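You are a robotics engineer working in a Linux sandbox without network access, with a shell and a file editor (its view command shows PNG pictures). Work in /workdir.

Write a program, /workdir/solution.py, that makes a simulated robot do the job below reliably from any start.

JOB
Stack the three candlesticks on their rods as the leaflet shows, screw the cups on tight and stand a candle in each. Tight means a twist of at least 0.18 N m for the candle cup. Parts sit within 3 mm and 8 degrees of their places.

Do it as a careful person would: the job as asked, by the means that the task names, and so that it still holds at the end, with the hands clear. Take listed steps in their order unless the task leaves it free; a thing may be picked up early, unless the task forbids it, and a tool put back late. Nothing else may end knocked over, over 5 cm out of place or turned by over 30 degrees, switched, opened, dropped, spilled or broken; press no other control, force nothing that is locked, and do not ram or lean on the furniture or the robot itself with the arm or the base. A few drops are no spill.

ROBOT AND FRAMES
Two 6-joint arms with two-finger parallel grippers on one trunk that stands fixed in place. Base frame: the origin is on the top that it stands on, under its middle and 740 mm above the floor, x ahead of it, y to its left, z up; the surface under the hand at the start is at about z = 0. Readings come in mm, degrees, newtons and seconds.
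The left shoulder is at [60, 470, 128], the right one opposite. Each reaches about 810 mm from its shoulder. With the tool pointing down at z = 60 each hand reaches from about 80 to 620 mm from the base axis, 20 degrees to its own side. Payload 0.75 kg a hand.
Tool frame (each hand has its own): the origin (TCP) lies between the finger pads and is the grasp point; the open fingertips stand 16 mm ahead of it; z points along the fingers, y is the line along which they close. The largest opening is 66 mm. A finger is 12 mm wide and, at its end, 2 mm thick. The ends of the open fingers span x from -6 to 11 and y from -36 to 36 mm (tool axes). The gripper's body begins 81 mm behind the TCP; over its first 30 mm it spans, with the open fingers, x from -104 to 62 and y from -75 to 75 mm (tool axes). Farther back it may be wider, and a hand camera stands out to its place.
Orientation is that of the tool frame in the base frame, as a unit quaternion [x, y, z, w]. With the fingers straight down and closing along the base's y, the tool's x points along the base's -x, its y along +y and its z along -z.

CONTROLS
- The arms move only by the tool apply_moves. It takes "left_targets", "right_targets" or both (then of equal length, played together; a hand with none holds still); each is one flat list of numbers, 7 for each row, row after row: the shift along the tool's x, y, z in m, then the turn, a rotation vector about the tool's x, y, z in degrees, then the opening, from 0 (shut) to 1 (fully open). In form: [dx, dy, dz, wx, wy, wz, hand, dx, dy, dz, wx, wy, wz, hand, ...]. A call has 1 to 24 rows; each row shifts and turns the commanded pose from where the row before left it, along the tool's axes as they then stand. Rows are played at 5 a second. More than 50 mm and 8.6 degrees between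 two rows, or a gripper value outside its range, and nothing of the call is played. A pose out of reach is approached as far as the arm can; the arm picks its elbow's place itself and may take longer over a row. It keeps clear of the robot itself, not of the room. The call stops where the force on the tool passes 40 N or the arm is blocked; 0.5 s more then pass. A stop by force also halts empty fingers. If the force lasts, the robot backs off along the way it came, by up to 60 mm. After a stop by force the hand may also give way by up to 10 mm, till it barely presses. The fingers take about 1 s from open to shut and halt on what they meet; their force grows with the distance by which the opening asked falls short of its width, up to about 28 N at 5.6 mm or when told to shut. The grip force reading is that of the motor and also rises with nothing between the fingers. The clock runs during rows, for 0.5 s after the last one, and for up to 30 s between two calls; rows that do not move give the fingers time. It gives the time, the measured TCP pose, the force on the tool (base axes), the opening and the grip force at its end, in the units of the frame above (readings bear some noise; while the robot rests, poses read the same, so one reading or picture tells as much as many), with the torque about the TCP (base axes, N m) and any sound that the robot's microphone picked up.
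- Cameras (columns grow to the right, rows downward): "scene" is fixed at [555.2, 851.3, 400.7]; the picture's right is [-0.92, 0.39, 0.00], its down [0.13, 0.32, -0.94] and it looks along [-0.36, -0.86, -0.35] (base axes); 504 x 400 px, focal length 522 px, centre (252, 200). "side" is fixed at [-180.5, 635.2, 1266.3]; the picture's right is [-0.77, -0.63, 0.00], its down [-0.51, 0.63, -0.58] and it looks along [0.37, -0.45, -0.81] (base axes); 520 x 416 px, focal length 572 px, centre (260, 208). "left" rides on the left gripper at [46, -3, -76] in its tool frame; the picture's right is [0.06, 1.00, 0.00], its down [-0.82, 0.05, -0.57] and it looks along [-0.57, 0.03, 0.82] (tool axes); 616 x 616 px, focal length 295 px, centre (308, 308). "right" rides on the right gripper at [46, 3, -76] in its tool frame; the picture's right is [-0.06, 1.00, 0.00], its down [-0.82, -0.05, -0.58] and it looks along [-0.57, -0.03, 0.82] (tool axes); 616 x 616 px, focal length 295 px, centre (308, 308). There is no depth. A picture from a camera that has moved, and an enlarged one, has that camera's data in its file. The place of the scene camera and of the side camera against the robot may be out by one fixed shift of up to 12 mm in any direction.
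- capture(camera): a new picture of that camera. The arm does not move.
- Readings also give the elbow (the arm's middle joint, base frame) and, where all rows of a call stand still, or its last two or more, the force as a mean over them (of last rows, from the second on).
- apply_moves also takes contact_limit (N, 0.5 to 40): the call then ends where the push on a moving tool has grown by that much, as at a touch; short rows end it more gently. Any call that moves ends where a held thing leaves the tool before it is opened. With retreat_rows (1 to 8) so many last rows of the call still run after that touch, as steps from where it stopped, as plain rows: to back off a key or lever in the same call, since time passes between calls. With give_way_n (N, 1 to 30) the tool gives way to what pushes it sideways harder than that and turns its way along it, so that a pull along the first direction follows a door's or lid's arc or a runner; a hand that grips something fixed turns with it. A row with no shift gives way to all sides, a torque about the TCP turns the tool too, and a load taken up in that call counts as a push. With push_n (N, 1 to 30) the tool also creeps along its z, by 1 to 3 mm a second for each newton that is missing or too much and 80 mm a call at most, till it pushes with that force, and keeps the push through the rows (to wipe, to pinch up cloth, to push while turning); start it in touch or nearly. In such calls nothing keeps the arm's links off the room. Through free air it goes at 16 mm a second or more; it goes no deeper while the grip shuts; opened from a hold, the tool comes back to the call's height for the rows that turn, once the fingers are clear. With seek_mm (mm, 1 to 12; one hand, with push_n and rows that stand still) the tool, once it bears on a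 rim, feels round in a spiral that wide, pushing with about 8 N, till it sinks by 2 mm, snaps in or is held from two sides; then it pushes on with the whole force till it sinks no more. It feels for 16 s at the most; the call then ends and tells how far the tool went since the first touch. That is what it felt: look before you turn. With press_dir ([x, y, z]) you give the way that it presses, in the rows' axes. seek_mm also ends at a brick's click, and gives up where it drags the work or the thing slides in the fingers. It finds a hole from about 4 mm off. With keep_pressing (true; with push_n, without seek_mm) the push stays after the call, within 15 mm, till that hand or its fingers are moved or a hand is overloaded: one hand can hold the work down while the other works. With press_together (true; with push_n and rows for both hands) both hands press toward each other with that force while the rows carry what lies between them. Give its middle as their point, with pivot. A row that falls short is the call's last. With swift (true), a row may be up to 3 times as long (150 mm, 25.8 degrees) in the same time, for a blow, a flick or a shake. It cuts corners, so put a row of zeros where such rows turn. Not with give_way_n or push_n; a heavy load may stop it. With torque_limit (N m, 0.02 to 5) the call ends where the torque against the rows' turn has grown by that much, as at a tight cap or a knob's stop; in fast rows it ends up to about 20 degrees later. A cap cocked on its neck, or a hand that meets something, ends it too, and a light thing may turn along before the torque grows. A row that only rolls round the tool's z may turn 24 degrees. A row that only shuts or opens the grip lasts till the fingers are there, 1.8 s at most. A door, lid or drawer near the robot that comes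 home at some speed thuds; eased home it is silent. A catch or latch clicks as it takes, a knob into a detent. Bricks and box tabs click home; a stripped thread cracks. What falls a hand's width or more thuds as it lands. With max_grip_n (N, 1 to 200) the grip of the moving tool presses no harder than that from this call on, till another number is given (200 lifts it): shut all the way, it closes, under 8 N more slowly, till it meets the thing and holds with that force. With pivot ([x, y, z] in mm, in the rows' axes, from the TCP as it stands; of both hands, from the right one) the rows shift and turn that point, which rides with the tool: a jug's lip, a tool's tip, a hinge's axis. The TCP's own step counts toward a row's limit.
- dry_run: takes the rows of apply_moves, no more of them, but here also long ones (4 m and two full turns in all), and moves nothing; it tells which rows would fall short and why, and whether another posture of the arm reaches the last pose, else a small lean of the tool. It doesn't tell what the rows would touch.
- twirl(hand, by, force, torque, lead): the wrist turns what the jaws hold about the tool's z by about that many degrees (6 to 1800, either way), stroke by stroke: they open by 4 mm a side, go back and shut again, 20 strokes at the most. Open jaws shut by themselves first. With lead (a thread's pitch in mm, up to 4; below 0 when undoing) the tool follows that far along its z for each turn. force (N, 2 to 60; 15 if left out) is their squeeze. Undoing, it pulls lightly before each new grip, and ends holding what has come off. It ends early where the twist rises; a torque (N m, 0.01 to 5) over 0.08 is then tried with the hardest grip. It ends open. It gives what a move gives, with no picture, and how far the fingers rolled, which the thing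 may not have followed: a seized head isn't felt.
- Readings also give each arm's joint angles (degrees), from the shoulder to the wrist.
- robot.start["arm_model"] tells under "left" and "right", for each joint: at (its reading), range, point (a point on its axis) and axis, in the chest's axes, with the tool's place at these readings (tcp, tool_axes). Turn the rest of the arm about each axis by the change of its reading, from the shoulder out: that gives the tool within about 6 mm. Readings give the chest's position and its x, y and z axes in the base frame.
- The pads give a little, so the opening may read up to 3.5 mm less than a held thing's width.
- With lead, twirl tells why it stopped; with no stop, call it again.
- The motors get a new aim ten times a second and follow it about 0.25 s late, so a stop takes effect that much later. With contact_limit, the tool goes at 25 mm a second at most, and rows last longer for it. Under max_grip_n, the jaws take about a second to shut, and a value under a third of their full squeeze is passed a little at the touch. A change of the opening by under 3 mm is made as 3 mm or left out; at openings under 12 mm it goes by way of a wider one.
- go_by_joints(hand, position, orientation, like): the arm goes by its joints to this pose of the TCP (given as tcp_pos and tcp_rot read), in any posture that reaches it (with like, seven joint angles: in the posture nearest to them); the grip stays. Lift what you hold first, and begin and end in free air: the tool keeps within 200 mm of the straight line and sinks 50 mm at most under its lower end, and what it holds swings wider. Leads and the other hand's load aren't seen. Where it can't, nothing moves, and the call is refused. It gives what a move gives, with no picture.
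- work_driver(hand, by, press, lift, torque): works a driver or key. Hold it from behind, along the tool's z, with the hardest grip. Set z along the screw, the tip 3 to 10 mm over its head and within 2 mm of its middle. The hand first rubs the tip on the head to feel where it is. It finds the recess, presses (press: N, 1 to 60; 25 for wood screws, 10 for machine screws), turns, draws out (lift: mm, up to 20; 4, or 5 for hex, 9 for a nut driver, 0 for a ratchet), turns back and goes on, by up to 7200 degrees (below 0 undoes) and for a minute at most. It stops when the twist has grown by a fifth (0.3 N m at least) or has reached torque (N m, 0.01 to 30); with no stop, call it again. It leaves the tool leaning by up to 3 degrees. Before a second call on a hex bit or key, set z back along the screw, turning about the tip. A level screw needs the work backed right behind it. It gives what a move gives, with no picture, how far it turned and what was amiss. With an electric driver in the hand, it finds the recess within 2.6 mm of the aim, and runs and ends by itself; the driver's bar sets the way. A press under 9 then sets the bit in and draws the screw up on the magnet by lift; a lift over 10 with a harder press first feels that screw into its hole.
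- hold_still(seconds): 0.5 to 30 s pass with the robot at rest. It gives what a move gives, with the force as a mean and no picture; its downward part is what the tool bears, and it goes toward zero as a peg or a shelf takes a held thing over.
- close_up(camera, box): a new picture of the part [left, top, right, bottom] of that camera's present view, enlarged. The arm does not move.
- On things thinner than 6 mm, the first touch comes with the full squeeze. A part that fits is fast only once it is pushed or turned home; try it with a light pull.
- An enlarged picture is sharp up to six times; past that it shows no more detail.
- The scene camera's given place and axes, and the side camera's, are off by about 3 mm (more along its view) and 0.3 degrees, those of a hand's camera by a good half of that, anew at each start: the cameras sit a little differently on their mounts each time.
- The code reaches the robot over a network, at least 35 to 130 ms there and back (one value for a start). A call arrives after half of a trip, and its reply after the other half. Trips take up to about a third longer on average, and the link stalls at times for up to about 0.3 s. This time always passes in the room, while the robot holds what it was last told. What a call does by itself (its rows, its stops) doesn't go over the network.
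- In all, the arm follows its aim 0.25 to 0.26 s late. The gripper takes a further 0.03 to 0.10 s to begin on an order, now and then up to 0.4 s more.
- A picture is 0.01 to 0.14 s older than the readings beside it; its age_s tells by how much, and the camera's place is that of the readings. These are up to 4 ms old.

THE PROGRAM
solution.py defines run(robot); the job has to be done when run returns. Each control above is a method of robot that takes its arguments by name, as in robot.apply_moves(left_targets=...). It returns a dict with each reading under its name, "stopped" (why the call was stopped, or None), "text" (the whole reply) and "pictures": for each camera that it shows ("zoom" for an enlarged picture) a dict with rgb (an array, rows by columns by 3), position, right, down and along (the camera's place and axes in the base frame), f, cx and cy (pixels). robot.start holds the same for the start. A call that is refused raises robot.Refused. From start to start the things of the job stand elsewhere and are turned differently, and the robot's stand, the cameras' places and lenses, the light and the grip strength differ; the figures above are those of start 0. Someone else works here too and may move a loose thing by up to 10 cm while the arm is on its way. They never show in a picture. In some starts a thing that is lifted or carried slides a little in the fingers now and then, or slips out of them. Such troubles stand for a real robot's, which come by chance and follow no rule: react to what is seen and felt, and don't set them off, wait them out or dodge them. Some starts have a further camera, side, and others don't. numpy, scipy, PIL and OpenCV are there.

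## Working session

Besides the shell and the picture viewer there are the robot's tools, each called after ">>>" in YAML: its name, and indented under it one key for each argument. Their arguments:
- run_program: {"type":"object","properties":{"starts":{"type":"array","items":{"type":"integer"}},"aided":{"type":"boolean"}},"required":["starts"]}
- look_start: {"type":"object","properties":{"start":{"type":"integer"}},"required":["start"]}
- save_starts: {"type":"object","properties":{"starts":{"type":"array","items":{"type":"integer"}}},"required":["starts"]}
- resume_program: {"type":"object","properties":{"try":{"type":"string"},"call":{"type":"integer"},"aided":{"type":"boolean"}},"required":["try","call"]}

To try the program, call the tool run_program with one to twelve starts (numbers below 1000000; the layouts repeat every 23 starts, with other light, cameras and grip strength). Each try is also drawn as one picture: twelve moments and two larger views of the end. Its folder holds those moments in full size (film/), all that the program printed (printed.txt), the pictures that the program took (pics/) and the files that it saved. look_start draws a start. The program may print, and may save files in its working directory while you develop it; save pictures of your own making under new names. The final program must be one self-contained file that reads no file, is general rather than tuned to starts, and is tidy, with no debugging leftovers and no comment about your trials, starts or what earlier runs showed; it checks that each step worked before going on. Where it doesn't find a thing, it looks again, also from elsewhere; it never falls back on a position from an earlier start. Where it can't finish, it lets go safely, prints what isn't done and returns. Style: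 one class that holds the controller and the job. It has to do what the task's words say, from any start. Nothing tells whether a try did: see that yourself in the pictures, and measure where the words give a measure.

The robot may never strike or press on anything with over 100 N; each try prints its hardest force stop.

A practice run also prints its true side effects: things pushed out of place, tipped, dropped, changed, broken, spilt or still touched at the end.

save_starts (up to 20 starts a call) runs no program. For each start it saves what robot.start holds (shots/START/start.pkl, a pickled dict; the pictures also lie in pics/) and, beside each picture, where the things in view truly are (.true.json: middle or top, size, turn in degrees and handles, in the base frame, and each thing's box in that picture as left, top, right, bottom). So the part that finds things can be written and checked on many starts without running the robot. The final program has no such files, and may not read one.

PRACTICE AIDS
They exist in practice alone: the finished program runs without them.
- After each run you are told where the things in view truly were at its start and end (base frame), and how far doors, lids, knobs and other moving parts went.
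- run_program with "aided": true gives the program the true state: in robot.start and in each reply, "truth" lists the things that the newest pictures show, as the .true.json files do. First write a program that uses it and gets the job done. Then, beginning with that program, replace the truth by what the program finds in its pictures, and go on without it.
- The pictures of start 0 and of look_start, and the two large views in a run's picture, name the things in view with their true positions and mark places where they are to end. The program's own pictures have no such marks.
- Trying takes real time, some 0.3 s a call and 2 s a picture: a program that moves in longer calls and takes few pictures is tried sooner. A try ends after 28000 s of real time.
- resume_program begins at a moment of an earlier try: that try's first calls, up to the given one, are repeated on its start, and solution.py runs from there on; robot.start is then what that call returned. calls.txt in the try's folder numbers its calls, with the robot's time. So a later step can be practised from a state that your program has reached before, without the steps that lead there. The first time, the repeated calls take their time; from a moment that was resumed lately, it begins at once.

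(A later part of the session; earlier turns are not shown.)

>>> run_program:
  starts: [96,97,105,107,112,100,98,103,104,106,110,93]

```text
start 96: the program did not end by itself; ended at 225 s after 248 calls; force stops 0; side effects: none; picture: runs/032_start96/film.png
truly, at the start (base frame, mm): candlestick plank middle [229.0, -79.0, 96.0], turned 160.0 degrees; bell foot middle [377.0, -524.0, 19.0], turned 63.0 degrees; large bead middle [465.0, -252.0, 25.0], turned 3.0 degrees; turned disc middle [414.0, -385.0, 15.0], turned -144.0 degrees; drip plate middle [244.0, -221.0, 14.0], turned -110.0 degrees; dinner candle middle [287.0, -361.0, 52.0], turned 60.0 degrees; bell foot middle [525.0, 202.0, 20.0], turned 74.0 degrees; turned spool middle [460.0, -126.0, 26.0], turned -13.0 degrees; large bead middle [342.0, 48.0, 25.0], turned 165.0 degrees; turned disc middle [251.0, 378.0, 15.0], turned -114.0 degrees; small bead middle [415.0, 378.0, 20.0], turned -176.0 degrees; drip plate middle [468.0, 78.0, 14.0], turned 89.0 degrees; dinner candle middle [173.0, -227.0, 52.0], turned -79.0 degrees; bell foot middle [297.0, 162.0, 21.0], turned -96.0 degrees; large bead middle [379.0, 164.0, 25.0], turned -94.0 degrees; turned disc middle [156.0, 316.0, 11.0], turned 119.0 degrees
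truly, at the end (base frame, mm): candlestick plank middle [229.0, -79.0, 96.0], turned 160.0 degrees; bell foot middle [377.0, -524.0, 19.0], turned 63.0 degrees; large bead middle [465.0, -252.0, 25.0], turned 3.0 degrees; turned disc middle [414.0, -385.0, 15.0], turned -144.0 degrees; drip plate middle [244.0, -221.0, 14.0], turned -110.0 degrees; dinner candle middle [287.0, -361.0, 52.0], turned 60.0 degrees; bell foot middle [525.0, 202.0, 20.0], turned 74.0 degrees; turned spool middle [460.0, -126.0, 26.0], turned -13.0 degrees; large bead middle [342.0, 48.0, 25.0], turned 165.0 degrees; turned disc middle [251.0, 378.0, 15.0], turned -114.0 degrees; small bead middle [415.0, 378.0, 20.0], turned -176.0 degrees; drip plate middle [468.0, 78.0, 14.0], turned 89.0 degrees; dinner candle middle [173.0, -227.0, 52.0], turned -79.0 degrees; bell foot middle [297.0, 162.0, 21.0], turned -96.0 degrees; large bead middle [379.0, 164.0, 25.0], turned -94.0 degrees; turned disc middle [156.0, 316.0, 11.0], turned 119.0 degrees

start 97: the program ran to its end; ended at 2017 s after 1150 calls; force stops 0; side effects: none; picture: runs/032_start97/film.png
truly, at the start (base frame, mm): candlestick plank middle [315.0, -15.0, 97.0], turned -90.0 degrees; bell foot middle [280.0, -475.0, 19.0], turned 38.0 degrees; large bead middle [480.0, -94.0, 25.0], turned 141.0 degrees; turned disc middle [218.0, -151.0, 15.0], turned -7.0 degrees; drip plate middle [468.0, -240.0, 14.0], turned 12.0 degrees; dinner candle middle [301.0, -222.0, 52.0], turned -131.0 degrees; bell foot middle [194.0, 56.0, 21.0], turned -137.0 degrees; turned spool middle [378.0, -476.0, 23.0], turned -150.0 degrees; large bead middle [438.0, 492.0, 16.0], turned -3.0 degrees; turned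 disc middle [259.0, 389.0, 15.0], turned 103.0 degrees; small bead middle [228.0, 316.0, 20.0], turned 116.0 degrees; drip plate middle [443.0, 42.0, 14.0], turned 35.0 degrees; dinner candle middle [238.0, -248.0, 52.0], turned 15.0 degrees; bell foot middle [173.0, 250.0, 21.0], turned 116.0 degrees; large bead middle [457.0, 368.0, 25.0], turned 46.0 degrees; turned disc middle [178.0, 411.0, 15.0], turned -176.0 degrees
truly, at the end (base frame, mm): candlestick plank middle [305.0, -40.0, 97.0], turned -110.0 degrees; bell foot middle [305.0, -40.0, 53.0], turned 135.0 degrees; turned disc middle [272.0, -134.0, 103.0], turned 20.0 degrees; drip plate middle [272.0, -134.0, 114.0], turned -14.0 degrees; dinner candle middle [305.0, -40.0, 235.0], turned -123.0 degrees; bell foot middle [272.0, -134.0, 53.0], turned 116.0 degrees; turned spool middle [305.0, -39.0, 82.0], turned -76.0 degrees; large bead middle [338.0, 54.0, 81.0], turned -60.0 degrees; turned disc middle [305.0, -39.0, 137.0], turned 158.0 degrees; small bead middle [306.0, -39.0, 153.0], turned 19.0 degrees; drip plate middle [306.0, -40.0, 169.0], turned 37.0 degrees; dinner candle middle [338.0, 54.0, 180.0], turned 9.0 degrees; bell foot middle [339.0, 55.0, 53.0], turned 158.0 degrees; large bead middle [305.0, -40.0, 115.0], turned -15.0 degrees; turned disc middle [339.0, 54.0, 103.0], turned -101.0 degrees; drip plate middle [339.0, 54.0, 114.0], turned -49.0 degrees
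Setback: the left hand met something.
Setback: a rod was not where it had been.

start 105: the program ran to its end; ended at 1717 s after 1029 calls; force stops 0; side effects: none; picture: runs/032_start105/film.png
truly, at the start (base frame, mm): candlestick plank middle [315.0, -65.0, 97.0], turned -90.0 degrees; bell foot middle [207.0, -36.0, 21.0], turned -52.0 degrees; large bead middle [499.0, -335.0, 25.0], turned 49.0 degrees; turned disc middle [306.0, -365.0, 15.0], turned -157.0 degrees; drip plate middle [439.0, -464.0, 14.0], turned -14.0 degrees; dinner candle middle [278.0, -487.0, 52.0], turned 169.0 degrees; bell foot middle [487.0, 112.0, 21.0], turned 178.0 degrees; turned spool middle [215.0, -220.0, 26.0], turned -24.0 degrees; large bead middle [519.0, 254.0, 25.0], turned 52.0 degrees; turned disc middle [332.0, 221.0, 15.0], turned -98.0 degrees; small bead middle [243.0, 413.0, 13.0], turned 89.0 degrees; drip plate middle [188.0, 384.0, 14.0], turned -112.0 degrees; dinner candle middle [194.0, -569.0, 11.0], turned 0.0 degrees; bell foot middle [172.0, 94.0, 21.0], turned -89.0 degrees; large bead middle [411.0, -14.0, 25.0], turned 61.0 degrees; turned disc middle [238.0, 209.0, 15.0], turned 32.0 degrees
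truly, at the end (base frame, mm): candlestick plank middle [310.0, -65.0, 97.0], turned -91.0 degrees; bell foot middle [309.0, -165.0, 53.0], turned -165.0 degrees; large bead middle [309.0, -165.0, 81.0], turned 45.0 degrees; turned disc middle [309.0, -165.0, 103.0], turned -48.0 degrees; drip plate middle [309.0, -165.0, 114.0], turned 60.0 degrees; dinner candle middle [309.0, -165.0, 180.0], turned 151.0 degrees; bell foot middle [311.0, 35.0, 53.0], turned 140.0 degrees; turned spool middle [310.0, -65.0, 82.0], turned -54.0 degrees; large bead middle [312.0, 35.0, 81.0], turned 73.0 degrees; turned disc middle [311.0, 35.0, 103.0], turned -106.0 degrees; small bead middle [310.0, -64.0, 153.0], turned 68.0 degrees; drip plate middle [310.0, -64.0, 169.0], turned 6.0 degrees; dinner candle middle [310.0, -65.0, 235.0], turned -79.0 degrees; bell foot middle [310.0, -65.0, 53.0], turned -56.0 degrees; large bead middle [310.0, -65.0, 115.0], turned -22.0 degrees; turned disc middle [310.0, -65.0, 137.0], turned 15.0 degrees
Setback: a rod was not where it had been.

start 107: the program ran to its end; ended at 1347 s after 797 calls; force stops 0; side effects: none; picture: runs/032_start107/film.png
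truly, at the start (base frame, mm): candlestick plank middle [318.0, 7.0, 97.0], turned -173.0 degrees; bell foot middle [483.0, -145.0, 21.0], turned 71.0 degrees; large bead middle [198.0, -385.0, 25.0], turned 1.0 degrees; turned disc middle [190.0, -242.0, 15.0], turned 80.0 degrees; drip plate middle [455.0, -379.0, 14.0], turned 160.0 degrees; dinner candle middle [493.0, -227.0, 52.0], turned 132.0 degrees; bell foot middle [324.0, 246.0, 21.0], turned -7.0 degrees; turned spool middle [270.0, -151.0, 26.0], turned -100.0 degrees; large bead middle [397.0, 416.0, 25.0], turned 125.0 degrees; turned disc middle [185.0, 132.0, 15.0], turned 31.0 degrees; small bead middle [184.0, 449.0, 11.0], turned 172.0 degrees; drip plate middle [496.0, 324.0, 14.0], turned -45.0 degrees; dinner candle middle [116.0, -150.0, 11.0], turned -89.0 degrees; bell foot middle [312.0, 399.0, 21.0], turned -168.0 degrees; large bead middle [491.0, 236.0, 25.0], turned 65.0 degrees; turned disc middle [160.0, 228.0, 12.0], turned -82.0 degrees
truly, at the end (base frame, mm): candlestick plank middle [301.0, 29.0, 97.0], turned -165.0 degrees; bell foot middle [204.0, 2.0, 53.0], turned 70.0 degrees; large bead middle [205.0, 1.0, 81.0], turned 60.0 degrees; turned disc middle [204.0, 2.0, 103.0], turned 109.0 degrees; drip plate middle [455.0, -379.0, 14.0], turned 160.0 degrees; dinner candle middle [493.0, -227.0, 52.0], turned 132.0 degrees; bell foot middle [301.0, 28.0, 53.0], turned 9.0 degrees; turned spool middle [302.0, 28.0, 82.0], turned -52.0 degrees; large bead middle [397.0, 55.0, 81.0], turned 87.0 degrees; turned disc middle [397.0, 55.0, 103.0], turned -11.0 degrees; small bead middle [184.0, 449.0, 11.0], turned 172.0 degrees; drip plate middle [496.0, 324.0, 14.0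], turned -45.0 degrees; dinner candle middle [116.0, -150.0, 11.0], turned -89.0 degrees; bell foot middle [398.0, 55.0, 53.0], turned 154.0 degrees; large bead middle [301.0, 28.0, 115.0], turned 78.0 degrees; turned disc middle [301.0, 28.0, 137.0], turned 0.0 degrees
Setback: a foot slipped out of the right hand.
Setback: the left arm is blocked.
Setback: the left arm is blocked.
Setback: the left arm is blocked.
Setback: the left arm is blocked.
Setback: the left arm is blocked.
Setback: the left arm is blocked.
Setback: the left arm is blocked.
Setback: the left arm is blocked.
Setback: the left arm is blocked.
Setback: the left arm is blocked.
Not done: 1 of 1 in the step 'small bead'.
Not done: 3 of 3 in the step 'plate'.
Not done: 3 of 3 in the step 'cup'.
Not done: 3 of 3 in the step 'candle'.

start 112: the program ran to its end; ended at 2853 s after 1560 calls; force stops 1, the hardest at 41 N; side effects: none; picture: runs/032_start112/film.png
truly, at the start (base frame, mm): candlestick plank middle [315.0, -15.0, 97.0], turned -90.0 degrees; bell foot middle [209.0, -138.0, 21.0], turned 39.0 degrees; large bead middle [458.0, -350.0, 25.0], turned -21.0 degrees; turned disc middle [205.0, -301.0, 15.0], turned -157.0 degrees; drip plate middle [298.0, -326.0, 14.0], turned -64.0 degrees; dinner candle middle [121.0, -359.0, 11.0], turned -107.0 degrees; bell foot middle [297.0, 442.0, 19.0], turned -158.0 degrees; turned spool middle [492.0, -56.0, 26.0], turned -13.0 degrees; large bead middle [333.0, 170.0, 25.0], turned 173.0 degrees; turned disc middle [514.0, 297.0, 15.0], turned -110.0 degrees; small bead middle [203.0, 382.0, 20.0], turned 16.0 degrees; drip plate middle [460.0, 210.0, 14.0], turned -177.0 degrees; dinner candle middle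 [291.0, -221.0, 52.0], turned 108.0 degrees; bell foot middle [177.0, 198.0, 21.0], turned 99.0 degrees; large bead middle [126.0, 11.0, 18.0], turned 108.0 degrees; turned disc middle [223.0, 303.0, 15.0], turned -96.0 degrees
truly, at the end (base frame, mm): candlestick plank middle [319.0, -24.0, 97.0], turned -107.0 degrees; bell foot middle [291.0, -120.0, 53.0], turned 44.0 degrees; large bead middle [319.0, -25.0, 115.0], turned -4.0 degrees; turned disc middle [290.0, -120.0, 103.0], turned 170.0 degrees; drip plate middle [290.0, -121.0, 114.0], turned -98.0 degrees; dinner candle middle [319.0, -24.0, 235.0], turned 73.0 degrees; bell foot middle [319.0, -25.0, 53.0], turned 76.0 degrees; turned spool middle [319.0, -25.0, 82.0], turned -15.0 degrees; large bead middle [347.0, 71.0, 81.0], turned -176.0 degrees; turned disc middle [319.0, -24.0, 137.0], turned -165.0 degrees; small bead middle [319.0, -25.0, 153.0], turned 97.0 degrees; drip plate middle [347.0, 72.0, 114.0], turned 121.0 degrees; dinner candle middle [290.0, -120.0, 180.0], turned 115.0 degrees; bell foot middle [347.0, 71.0, 53.0], turned 102.0 degrees; large bead middle [291.0, -120.0, 81.0], turned -73.0 degrees; turned disc middle [347.0, 72.0, 103.0], turned -177.0 degrees
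Setback: the right hand met something.
Setback: the right hand met something.
Setback: a cup was not where it had been.
Setback: a rod was not where it had been.
Setback: a rod was not where it had been.
Setback: the right hand met something.
Setback: the right hand met something.
Setback: a candle was not where it had been.
Setback: the right arm is blocked.
Setback: the right hand met something.
Setback: the right hand met something.
Setback: a rod was not where it had been.
Setback: a candle was not where it had been.

start 100: the program ran to its end; ended at 1942 s after 1157 calls; force stops 0; side effects: none; picture: runs/032_start100/film.png
truly, at the start (base frame, mm): candlestick plank middle [315.0, -65.0, 97.0], turned -90.0 degrees; bell foot middle [426.0, -274.0, 21.0], turned -77.0 degrees; large bead middle [289.0, -552.0, 18.0], turned -173.0 degrees; turned disc middle [273.0, -383.0, 15.0], turned 38.0 degrees; drip plate middle [200.0, -43.0, 14.0], turned -15.0 degrees; dinner candle middle [116.0, -337.0, 11.0], turned 90.0 degrees; bell foot middle [156.0, 320.0, 18.0], turned -140.0 degrees; turned spool middle [197.0, -494.0, 26.0], turned -48.0 degrees; large bead middle [412.0, 215.0, 25.0], turned 135.0 degrees; turned disc middle [451.0, 98.0, 15.0], turned 107.0 degrees; small bead middle [383.0, 324.0, 20.0], turned -8.0 degrees; drip plate middle [469.0, 365.0, 14.0], turned 53.0 degrees; dinner candle middle [242.0, -192.0, 52.0], turned -158.0 degrees; bell foot middle [157.0, 198.0, 18.0], turned 160.0 degrees; large bead middle [260.0, 125.0, 25.0], turned -177.0 degrees; turned disc middle [321.0, 307.0, 15.0], turned 166.0 degrees
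truly, at the end (base frame, mm): candlestick plank middle [315.0, -61.0, 97.0], turned -91.0 degrees; bell foot middle [313.0, -161.0, 53.0], turned -71.0 degrees; large bead middle [313.0, -161.0, 81.0], turned 73.0 degrees; turned disc middle [313.0, -161.0, 103.0], turned 172.0 degrees; drip plate middle [313.0, -161.0, 114.0], turned -15.0 degrees; dinner candle middle [316.0, -61.0, 235.0], turned 147.0 degrees; bell foot middle [318.0, 39.0, 53.0], turned 8.0 degrees; turned spool middle [315.0, -61.0, 82.0], turned 160.0 degrees; large bead middle [317.0, 39.0, 81.0], turned 134.0 degrees; turned disc middle [315.0, -62.0, 137.0], turned 112.0 degrees; small bead middle [316.0, -61.0, 153.0], turned -161.0 degrees; drip plate middle [317.0, 39.0, 114.0], turned 0.0 degrees; dinner candle middle [318.0, 39.0, 180.0], turned -166.0 degrees; bell foot middle [316.0, -61.0, 53.0], turned -81.0 degrees; large bead middle [315.0, -61.0, 115.0], turned -168.0 degrees; turned disc middle [318.0, 38.0, 103.0], turned 95.0 degrees
Setback: the right hand met something.
Setback: the right hand met something.
Setback: there is no way to come at a candle.
Setback: a rod was not where it had been.

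start 98: the program ran to its end; ended at 1786 s after 1040 calls; force stops 0; side effects: none; picture: runs/032_start98/film.png
truly, at the start (base frame, mm): candlestick plank middle [334.0, -87.0, 97.0], turned -87.0 degrees; bell foot middle [231.0, -351.0, 21.0], turned -64.0 degrees; large bead middle [227.0, -531.0, 17.0], turned -151.0 degrees; turned disc middle [155.0, -92.0, 11.0], turned 156.0 degrees; drip plate middle [478.0, -120.0, 14.0], turned 164.0 degrees; dinner candle middle [110.0, -317.0, 11.0], turned -90.0 degrees; bell foot middle [220.0, 19.0, 21.0], turned -20.0 degrees; turned spool middle [417.0, -428.0, 26.0], turned -177.0 degrees; large bead middle [324.0, 193.0, 25.0], turned -54.0 degrees; turned disc middle [400.0, 268.0, 15.0], turned -6.0 degrees; small bead middle [345.0, 115.0, 20.0], turned -75.0 degrees; drip plate middle [503.0, 247.0, 14.0], turned 161.0 degrees; dinner candle middle [483.0, -352.0, 52.0], turned -151.0 degrees; bell foot middle [464.0, 339.0, 21.0], turned -90.0 degrees; large bead middle [223.0, 171.0, 25.0], turned -113.0 degrees; turned disc middle [184.0, 336.0, 15.0], turned 35.0 degrees
truly, at the end (base frame, mm): candlestick plank middle [336.0, -92.0, 97.0], turned -93.0 degrees; bell foot middle [331.0, -191.0, 53.0], turned -114.0 degrees; large bead middle [336.0, -92.0, 115.0], turned 9.0 degrees; turned disc middle [331.0, -192.0, 103.0], turned 56.0 degrees; drip plate middle [332.0, -192.0, 114.0], turned -98.0 degrees; dinner candle middle [336.0, -92.0, 235.0], turned 23.0 degrees; bell foot middle [336.0, -92.0, 53.0], turned 6.0 degrees; turned spool middle [336.0, -92.0, 82.0], turned -137.0 degrees; large bead middle [342.0, 9.0, 81.0], turned -29.0 degrees; turned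 disc middle [341.0, 9.0, 103.0], turned -12.0 degrees; small bead middle [337.0, -92.0, 153.0], turned -74.0 degrees; drip plate middle [337.0, -92.0, 169.0], turned 125.0 degrees; dinner candle middle [341.0, 9.0, 180.0], turned -105.0 degrees; bell foot middle [342.0, 8.0, 53.0], turned -156.0 degrees; large bead middle [331.0, -192.0, 81.0], turned -167.0 degrees; turned disc middle [336.0, -92.0, 137.0], turned 152.0 degrees
Setback: a disc was not where it had been.
Setback: a rod was not where it had been.

start 103: the program ran to its end; ended at 1688 s after 942 calls; force stops 0; side effects: none; picture: runs/032_start103/film.png
truly, at the start (base frame, mm): candlestick plank middle [238.0, -87.0, 97.0], turned -42.0 degrees; bell foot middle [286.0, -290.0, 21.0], turned 80.0 degrees; large bead middle [492.0, -375.0, 25.0], turned -69.0 degrees; turned disc middle [196.0, -373.0, 15.0], turned 95.0 degrees; drip plate middle [432.0, -226.0, 14.0], turned 71.0 degrees; dinner candle middle [437.0, -457.0, 52.0], turned 36.0 degrees; bell foot middle [255.0, 98.0, 21.0], turned 108.0 degrees; turned spool middle [409.0, -358.0, 26.0], turned 177.0 degrees; large bead middle [493.0, 349.0, 25.0], turned -56.0 degrees; turned disc middle [161.0, 233.0, 12.0], turned -123.0 degrees; small bead middle [372.0, 354.0, 20.0], turned 124.0 degrees; drip plate middle [482.0, 210.0, 14.0], turned 82.0 degrees; dinner candle middle [158.0, -303.0, 43.0], turned -62.0 degrees; bell foot middle [155.0, 108.0, 18.0], turned -84.0 degrees; large bead middle [250.0, 370.0, 25.0], turned -79.0 degrees; turned disc middle [185.0, 361.0, 15.0], turned -112.0 degrees
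truly, at the end (base frame, mm): candlestick plank middle [264.0, -91.0, 97.0], turned -47.0 degrees; bell foot middle [332.0, -164.0, 53.0], turned 83.0 degrees; large bead middle [332.0, -164.0, 81.0], turned 63.0 degrees; turned disc middle [332.0, -163.0, 103.0], turned 131.0 degrees; drip plate middle [332.0, -164.0, 114.0], turned 77.0 degrees; dinner candle middle [437.0, -457.0, 52.0], turned 36.0 degrees; bell foot middle [264.0, -90.0, 53.0], turned 125.0 degrees; turned spool middle [264.0, -90.0, 82.0], turned -163.0 degrees; large bead middle [263.0, -91.0, 115.0], turned -51.0 degrees; turned disc middle [263.0, -91.0, 137.0], turned -58.0 degrees; small bead middle [264.0, -91.0, 153.0], turned 75.0 degrees; drip plate middle [196.0, -17.0, 114.0], turned 58.0 degrees; dinner candle middle [158.0, -303.0, 43.0], turned -62.0 degrees; bell foot middle [196.0, -17.0, 53.0], turned -59.0 degrees; large bead middle [196.0, -17.0, 81.0], turned 167.0 degrees; turned disc middle [196.0, -18.0, 103.0], turned 38.0 degrees
Setback: a cup is out of reach.
Setback: a cup is out of reach.
Setback: a cup is out of reach.
Setback: a cup is out of reach.
Setback: a cup is out of reach.
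Setback: a cup is out of reach.
Setback: a cup is out of reach.
Setback: a cup is out of reach.
Setback: a cup is out of reach.
Setback: a cup is out of reach.
Setback: a cup is out of reach.
Setback: a cup is out of reach.
Setback: a cup is out of reach.
Setback: a cup is out of reach.
Setback: a cup is out of reach.
Not done: 1 of 3 in the step 'cup'.
Not done: 3 of 3 in the step 'candle'.

start 104: the program did not end by itself; ended at 234 s after 258 calls; force stops 0; side effects: none; picture: runs/032_start104/film.png
truly, at the start (base frame, mm): candlestick plank middle [275.0, -34.0, 96.0], turned -1.0 degrees; bell foot middle [211.0, -513.0, 21.0], turned -58.0 degrees; large bead middle [505.0, -337.0, 25.0], turned 19.0 degrees; turned disc middle [175.0, -257.0, 15.0], turned 81.0 degrees; drip plate middle [184.0, -154.0, 14.0], turned 42.0 degrees; dinner candle middle [458.0, -433.0, 52.0], turned -137.0 degrees; bell foot middle [359.0, 137.0, 21.0], turned 37.0 degrees; turned spool middle [340.0, -383.0, 26.0], turned 44.0 degrees; large bead middle [227.0, 78.0, 25.0], turned -115.0 degrees; turned disc middle [466.0, 339.0, 15.0], turned 41.0 degrees; small bead middle [486.0, 40.0, 20.0], turned 170.0 degrees; drip plate middle [332.0, 397.0, 12.0], turned 21.0 degrees; dinner candle middle [248.0, -340.0, 52.0], turned -27.0 degrees; bell foot middle [235.0, 391.0, 20.0], turned -163.0 degrees; large bead middle [156.0, 360.0, 25.0], turned -144.0 degrees; turned disc middle [427.0, 230.0, 15.0], turned 151.0 degrees
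truly, at the end (base frame, mm): candlestick plank middle [275.0, -34.0, 96.0], turned -1.0 degrees; bell foot middle [211.0, -513.0, 21.0], turned -58.0 degrees; large bead middle [505.0, -337.0, 25.0], turned 19.0 degrees; turned disc middle [175.0, -257.0, 15.0], turned 81.0 degrees; drip plate middle [184.0, -154.0, 14.0], turned 42.0 degrees; dinner candle middle [458.0, -433.0, 52.0], turned -137.0 degrees; bell foot middle [359.0, 137.0, 21.0], turned 37.0 degrees; turned spool middle [340.0, -383.0, 26.0], turned 44.0 degrees; large bead middle [227.0, 78.0, 25.0], turned -115.0 degrees; turned disc middle [466.0, 339.0, 15.0], turned 41.0 degrees; small bead middle [486.0, 40.0, 20.0], turned 170.0 degrees; drip plate middle [332.0, 397.0, 12.0], turned 21.0 degrees; dinner candle middle [248.0, -340.0, 52.0], turned -27.0 degrees; bell foot middle [235.0, 391.0, 20.0], turned -163.0 degrees; large bead middle [156.0, 360.0, 25.0], turned -144.0 degrees; turned disc middle [427.0, 230.0, 15.0], turned 151.0 degrees

start 106: the program did not end by itself; ended at 250 s after 266 calls; force stops 0; side effects: none; picture: runs/032_start106/film.png
truly, at the start (base frame, mm): candlestick plank middle [315.0, -15.0, 97.0], turned -90.0 degrees; bell foot middle [321.0, -212.0, 21.0], turned -81.0 degrees; large bead middle [177.0, -35.0, 25.0], turned 31.0 degrees; turned disc middle [166.0, -311.0, 14.0], turned -75.0 degrees; drip plate middle [433.0, -74.0, 14.0], turned 117.0 degrees; dinner candle middle [469.0, -270.0, 52.0], turned 141.0 degrees; bell foot middle [223.0, 61.0, 21.0], turned 177.0 degrees; turned spool middle [465.0, -419.0, 26.0], turned -119.0 degrees; large bead middle [341.0, 422.0, 25.0], turned -142.0 degrees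; turned disc middle [504.0, 268.0, 15.0], turned -31.0 degrees; small bead middle [221.0, 390.0, 20.0], turned -4.0 degrees; drip plate middle [321.0, 197.0, 14.0], turned 5.0 degrees; dinner candle middle [226.0, -520.0, 11.0], turned 0.0 degrees; bell foot middle [370.0, 331.0, 21.0], turned -93.0 degrees; large bead middle [252.0, 556.0, 16.0], turned 75.0 degrees; turned disc middle [155.0, 310.0, 11.0], turned -114.0 degrees
truly, at the end (base frame, mm): candlestick plank middle [315.0, -15.0, 97.0], turned -90.0 degrees; bell foot middle [321.0, -212.0, 21.0], turned -81.0 degrees; large bead middle [177.0, -35.0, 25.0], turned 31.0 degrees; turned disc middle [166.0, -311.0, 14.0], turned -75.0 degrees; drip plate middle [433.0, -74.0, 14.0], turned 117.0 degrees; dinner candle middle [469.0, -270.0, 52.0], turned 141.0 degrees; bell foot middle [223.0, 61.0, 21.0], turned 177.0 degrees; turned spool middle [465.0, -419.0, 26.0], turned -119.0 degrees; large bead middle [341.0, 422.0, 25.0], turned -142.0 degrees; turned disc middle [504.0, 268.0, 15.0], turned -31.0 degrees; small bead middle [221.0, 390.0, 20.0], turned -4.0 degrees; drip plate middle [321.0, 197.0, 14.0], turned 5.0 degrees; dinner candle middle [226.0, -520.0, 11.0], turned 0.0 degrees; bell foot middle [370.0, 331.0, 21.0], turned -93.0 degrees; large bead middle [252.0, 556.0, 16.0], turned 75.0 degrees; turned disc middle [155.0, 310.0, 11.0], turned -114.0 degrees

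start 110: the program ran to its end; ended at 1819 s after 1079 calls; force stops 0; side effects: none; picture: runs/032_start110/film.png
truly, at the start (base frame, mm): candlestick plank middle [312.0, -69.0, 97.0], turned -90.0 degrees; bell foot middle [340.0, -386.0, 21.0], turned 163.0 degrees; large bead middle [438.0, -246.0, 25.0], turned 15.0 degrees; turned disc middle [481.0, -318.0, 15.0], turned 92.0 degrees; drip plate middle [430.0, -485.0, 14.0], turned 122.0 degrees; dinner candle middle [203.0, -503.0, 52.0], turned -179.0 degrees; bell foot middle [432.0, -37.0, 21.0], turned -9.0 degrees; turned spool middle [454.0, -378.0, 26.0], turned -102.0 degrees; large bead middle [281.0, 292.0, 25.0], turned -170.0 degrees; turned disc middle [340.0, 167.0, 15.0], turned -98.0 degrees; small bead middle [403.0, 66.0, 20.0], turned 21.0 degrees; drip plate middle [219.0, 389.0, 12.0], turned 110.0 degrees; dinner candle middle [110.0, -227.0, 11.0], turned -90.0 degrees; bell foot middle [181.0, 96.0, 21.0], turned 172.0 degrees; large bead middle [429.0, 262.0, 25.0], turned 12.0 degrees; turned disc middle [515.0, 197.0, 15.0], turned 118.0 degrees
truly, at the end (base frame, mm): candlestick plank middle [311.0, -69.0, 97.0], turned -91.0 degrees; bell foot middle [312.0, -68.0, 53.0], turned -55.0 degrees; large bead middle [311.0, -169.0, 81.0], turned 82.0 degrees; turned disc middle [310.0, -169.0, 103.0], turned 126.0 degrees; drip plate middle [310.0, -168.0, 114.0], turned -152.0 degrees; dinner candle middle [311.0, -168.0, 180.0], turned -111.0 degrees; bell foot middle [311.0, -168.0, 53.0], turned 26.0 degrees; turned spool middle [312.0, -69.0, 82.0], turned -111.0 degrees; large bead middle [312.0, 32.0, 81.0], turned 180.0 degrees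; turned disc middle [312.0, 31.0, 103.0], turned -97.0 degrees; small bead middle [311.0, -68.0, 153.0], turned 116.0 degrees; drip plate middle [312.0, -68.0, 169.0], turned -88.0 degrees; dinner candle middle [311.0, -69.0, 235.0], turned -153.0 degrees; bell foot middle [312.0, 32.0, 53.0], turned -144.0 degrees; large bead middle [311.0, -69.0, 115.0], turned 60.0 degrees; turned disc middle [311.0, -68.0, 137.0], turned 95.0 degrees
Setback: there is no way to bring a large bead to its rod.
Setback: there is no way to come at a cup.
Setback: a rod was not where it had been.

start 93: the program ran to its end; ended at 1834 s after 1066 calls; force stops 0; side effects: none; picture: runs/032_start93/film.png
truly, at the start (base frame, mm): candlestick plank middle [315.0, -65.0, 97.0], turned -90.0 degrees; bell foot middle [219.0, -310.0, 21.0], turned 29.0 degrees; large bead middle [254.0, -403.0, 25.0], turned -133.0 degrees; turned disc middle [349.0, -521.0, 13.0], turned -179.0 degrees; drip plate middle [484.0, -91.0, 14.0], turned -37.0 degrees; dinner candle middle [270.0, -476.0, 52.0], turned 88.0 degrees; bell foot middle [268.0, 309.0, 21.0], turned 177.0 degrees; turned spool middle [447.0, -461.0, 26.0], turned -55.0 degrees; large bead middle [153.0, -24.0, 18.0], turned -33.0 degrees; turned disc middle [465.0, 154.0, 15.0], turned -180.0 degrees; small bead middle [212.0, 400.0, 13.0], turned 171.0 degrees; drip plate middle [417.0, 340.0, 14.0], turned -144.0 degrees; dinner candle middle [471.0, -374.0, 52.0], turned -78.0 degrees; bell foot middle [205.0, -154.0, 21.0], turned 174.0 degrees; large bead middle [301.0, 402.0, 17.0], turned -161.0 degrees; turned disc middle [163.0, 191.0, 13.0], turned 102.0 degrees
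truly, at the end (base frame, mm): candlestick plank middle [328.0, -52.0, 97.0], turned -93.0 degrees; bell foot middle [323.0, -151.0, 53.0], turned -25.0 degrees; large bead middle [328.0, -52.0, 115.0], turned 12.0 degrees; turned disc middle [323.0, -152.0, 103.0], turned 18.0 degrees; drip plate middle [323.0, -152.0, 114.0], turned 24.0 degrees; dinner candle middle [327.0, -52.0, 235.0], turned 105.0 degrees; bell foot middle [333.0, 48.0, 53.0], turned -156.0 degrees; turned spool middle [327.0, -52.0, 82.0], turned 14.0 degrees; large bead middle [323.0, -151.0, 81.0], turned -150.0 degrees; turned disc middle [332.0, 49.0, 103.0], turned 131.0 degrees; small bead middle [327.0, -51.0, 153.0], turned -112.0 degrees; drip plate middle [328.0, -51.0, 169.0], turned 167.0 degrees; dinner candle middle [333.0, 48.0, 180.0], turned -26.0 degrees; bell foot middle [328.0, -51.0, 53.0], turned -164.0 degrees; large bead middle [332.0, 48.0, 81.0], turned 144.0 degrees; turned disc middle [328.0, -52.0, 137.0], turned -170.0 degrees
Setback: the left hand met something.
Setback: the left hand met something.
Setback: the left hand met something.
```

```bash
cd /workdir; free -m; nproc; ls runs | tail -20
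```

```text
               total        used        free      shared  buff/cache   available
Mem:            3984         366        2936          13         922        3618
Swap:              0           0           0
2
028_start73
028_start74
028_start82
028_start84
028_start89
029_start69
030_start69
031_start69
032_start100
032_start103
032_start104
032_start105
032_start106
032_start107
032_start110
032_start112
032_start93
032_start96
032_start97
032_start98
```

```bash
cd /workdir; for s in 96 104 106; do d=runs/032_start$s; ls -la $d | head -30; tail -5 $d/printed.txt; tail -5 $d/log.txt; tail -3 $d/calls.txt | cut -c1-300; done; dmesg 2>/dev/null | tail -5; cat /sys/fs/cgroup/memory.max /sys/fs/cgroup/memory.peak /sys/fs/cgroup/memory.events 2>/dev/null
```

```text
total 1404
drwxr-xr-x  4 agent agent    4096 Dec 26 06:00 .
drwxr-xr-x 63 agent agent    4096 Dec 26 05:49 ..
-rw-r--r--  1 agent agent    5095 Jan  1  1970 calls.txt
drwxr-xr-x  2 agent agent    4096 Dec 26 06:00 film
-rw-r--r--  1 agent agent 1286696 Jan  1  1970 film.png
-rw-r--r--  1 agent agent    2838 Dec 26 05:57 log.txt
drwxr-xr-x  2 agent agent   20480 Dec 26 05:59 pics
-rw-r--r--  1 agent agent       0 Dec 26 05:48 printed.txt
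-rw-r--r--  1 agent agent   99953 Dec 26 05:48 solution.py
219 TEXT right joints allow a turn about the tool's z of: [30.0, -310.0]
227 TEXT right joints allow a turn about the tool's z of: [180.0, -160.0]
228 TEXT right joints allow a turn about the tool's z of: [280.0, -60.0]
238 TEXT right joints allow a turn about the tool's z of: [160.0, -180.0]
239 TEXT right joints allow a turn about the tool's z of: [110.0, -230.0]
246 224.3 s close_up
247 224.4 s close_up
248 224.6 s close_up
total 1412
drwxr-xr-x  4 agent agent    4096 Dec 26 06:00 .
drwxr-xr-x 63 agent agent    4096 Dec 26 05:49 ..
-rw-r--r--  1 agent agent    5304 Jan  1  1970 calls.txt
drwxr-xr-x  2 agent agent    4096 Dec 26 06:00 film
-rw-r--r--  1 agent agent 1296126 Jan  1  1970 film.png
-rw-r--r--  1 agent agent    2837 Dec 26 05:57 log.txt
drwxr-xr-x  2 agent agent   20480 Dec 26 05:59 pics
-rw-r--r--  1 agent agent       0 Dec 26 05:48 printed.txt
-rw-r--r--  1 agent agent   99953 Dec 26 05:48 solution.py
223 TEXT right joints allow a turn about the tool's z of: [30.0, -310.0]
237 TEXT right joints allow a turn about the tool's z of: [180.0, -160.0]
238 TEXT right joints allow a turn about the tool's z of: [280.0, -60.0]
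250 TEXT right joints allow a turn about the tool's z of: [160.0, -180.0]
251 TEXT right joints allow a turn about the tool's z of: [110.0, -230.0]
256 225.1 s close_up
257 225.2 s close_up
258 234.2 s close_up
total 1412
drwxr-xr-x  4 agent agent    4096 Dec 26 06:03 .
drwxr-xr-x 63 agent agent    4096 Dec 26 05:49 ..
-rw-r--r--  1 agent agent    5465 Jan  1  1970 calls.txt
drwxr-xr-x  2 agent agent    4096 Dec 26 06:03 film
-rw-r--r--  1 agent agent 1292489 Jan  1  1970 film.png
-rw-r--r--  1 agent agent    2841 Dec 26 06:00 log.txt
drwxr-xr-x  2 agent agent   20480 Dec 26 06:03 pics
-rw-r--r--  1 agent agent       0 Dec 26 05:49 printed.txt
-rw-r--r--  1 agent agent   99953 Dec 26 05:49 solution.py
238 TEXT right joints allow a turn about the tool's z of: [30.0, -310.0]
247 TEXT right joints allow a turn about the tool's z of: [180.0, -160.0]
248 TEXT right joints allow a turn about the tool's z of: [280.0, -60.0]
257 TEXT right joints allow a turn about the tool's z of: [160.0, -180.0]
258 TEXT right joints allow a turn about the tool's z of: [110.0, -230.0]
264 249.8 s close_up
265 249.9 s close_up
266 250.1 s close_up
```

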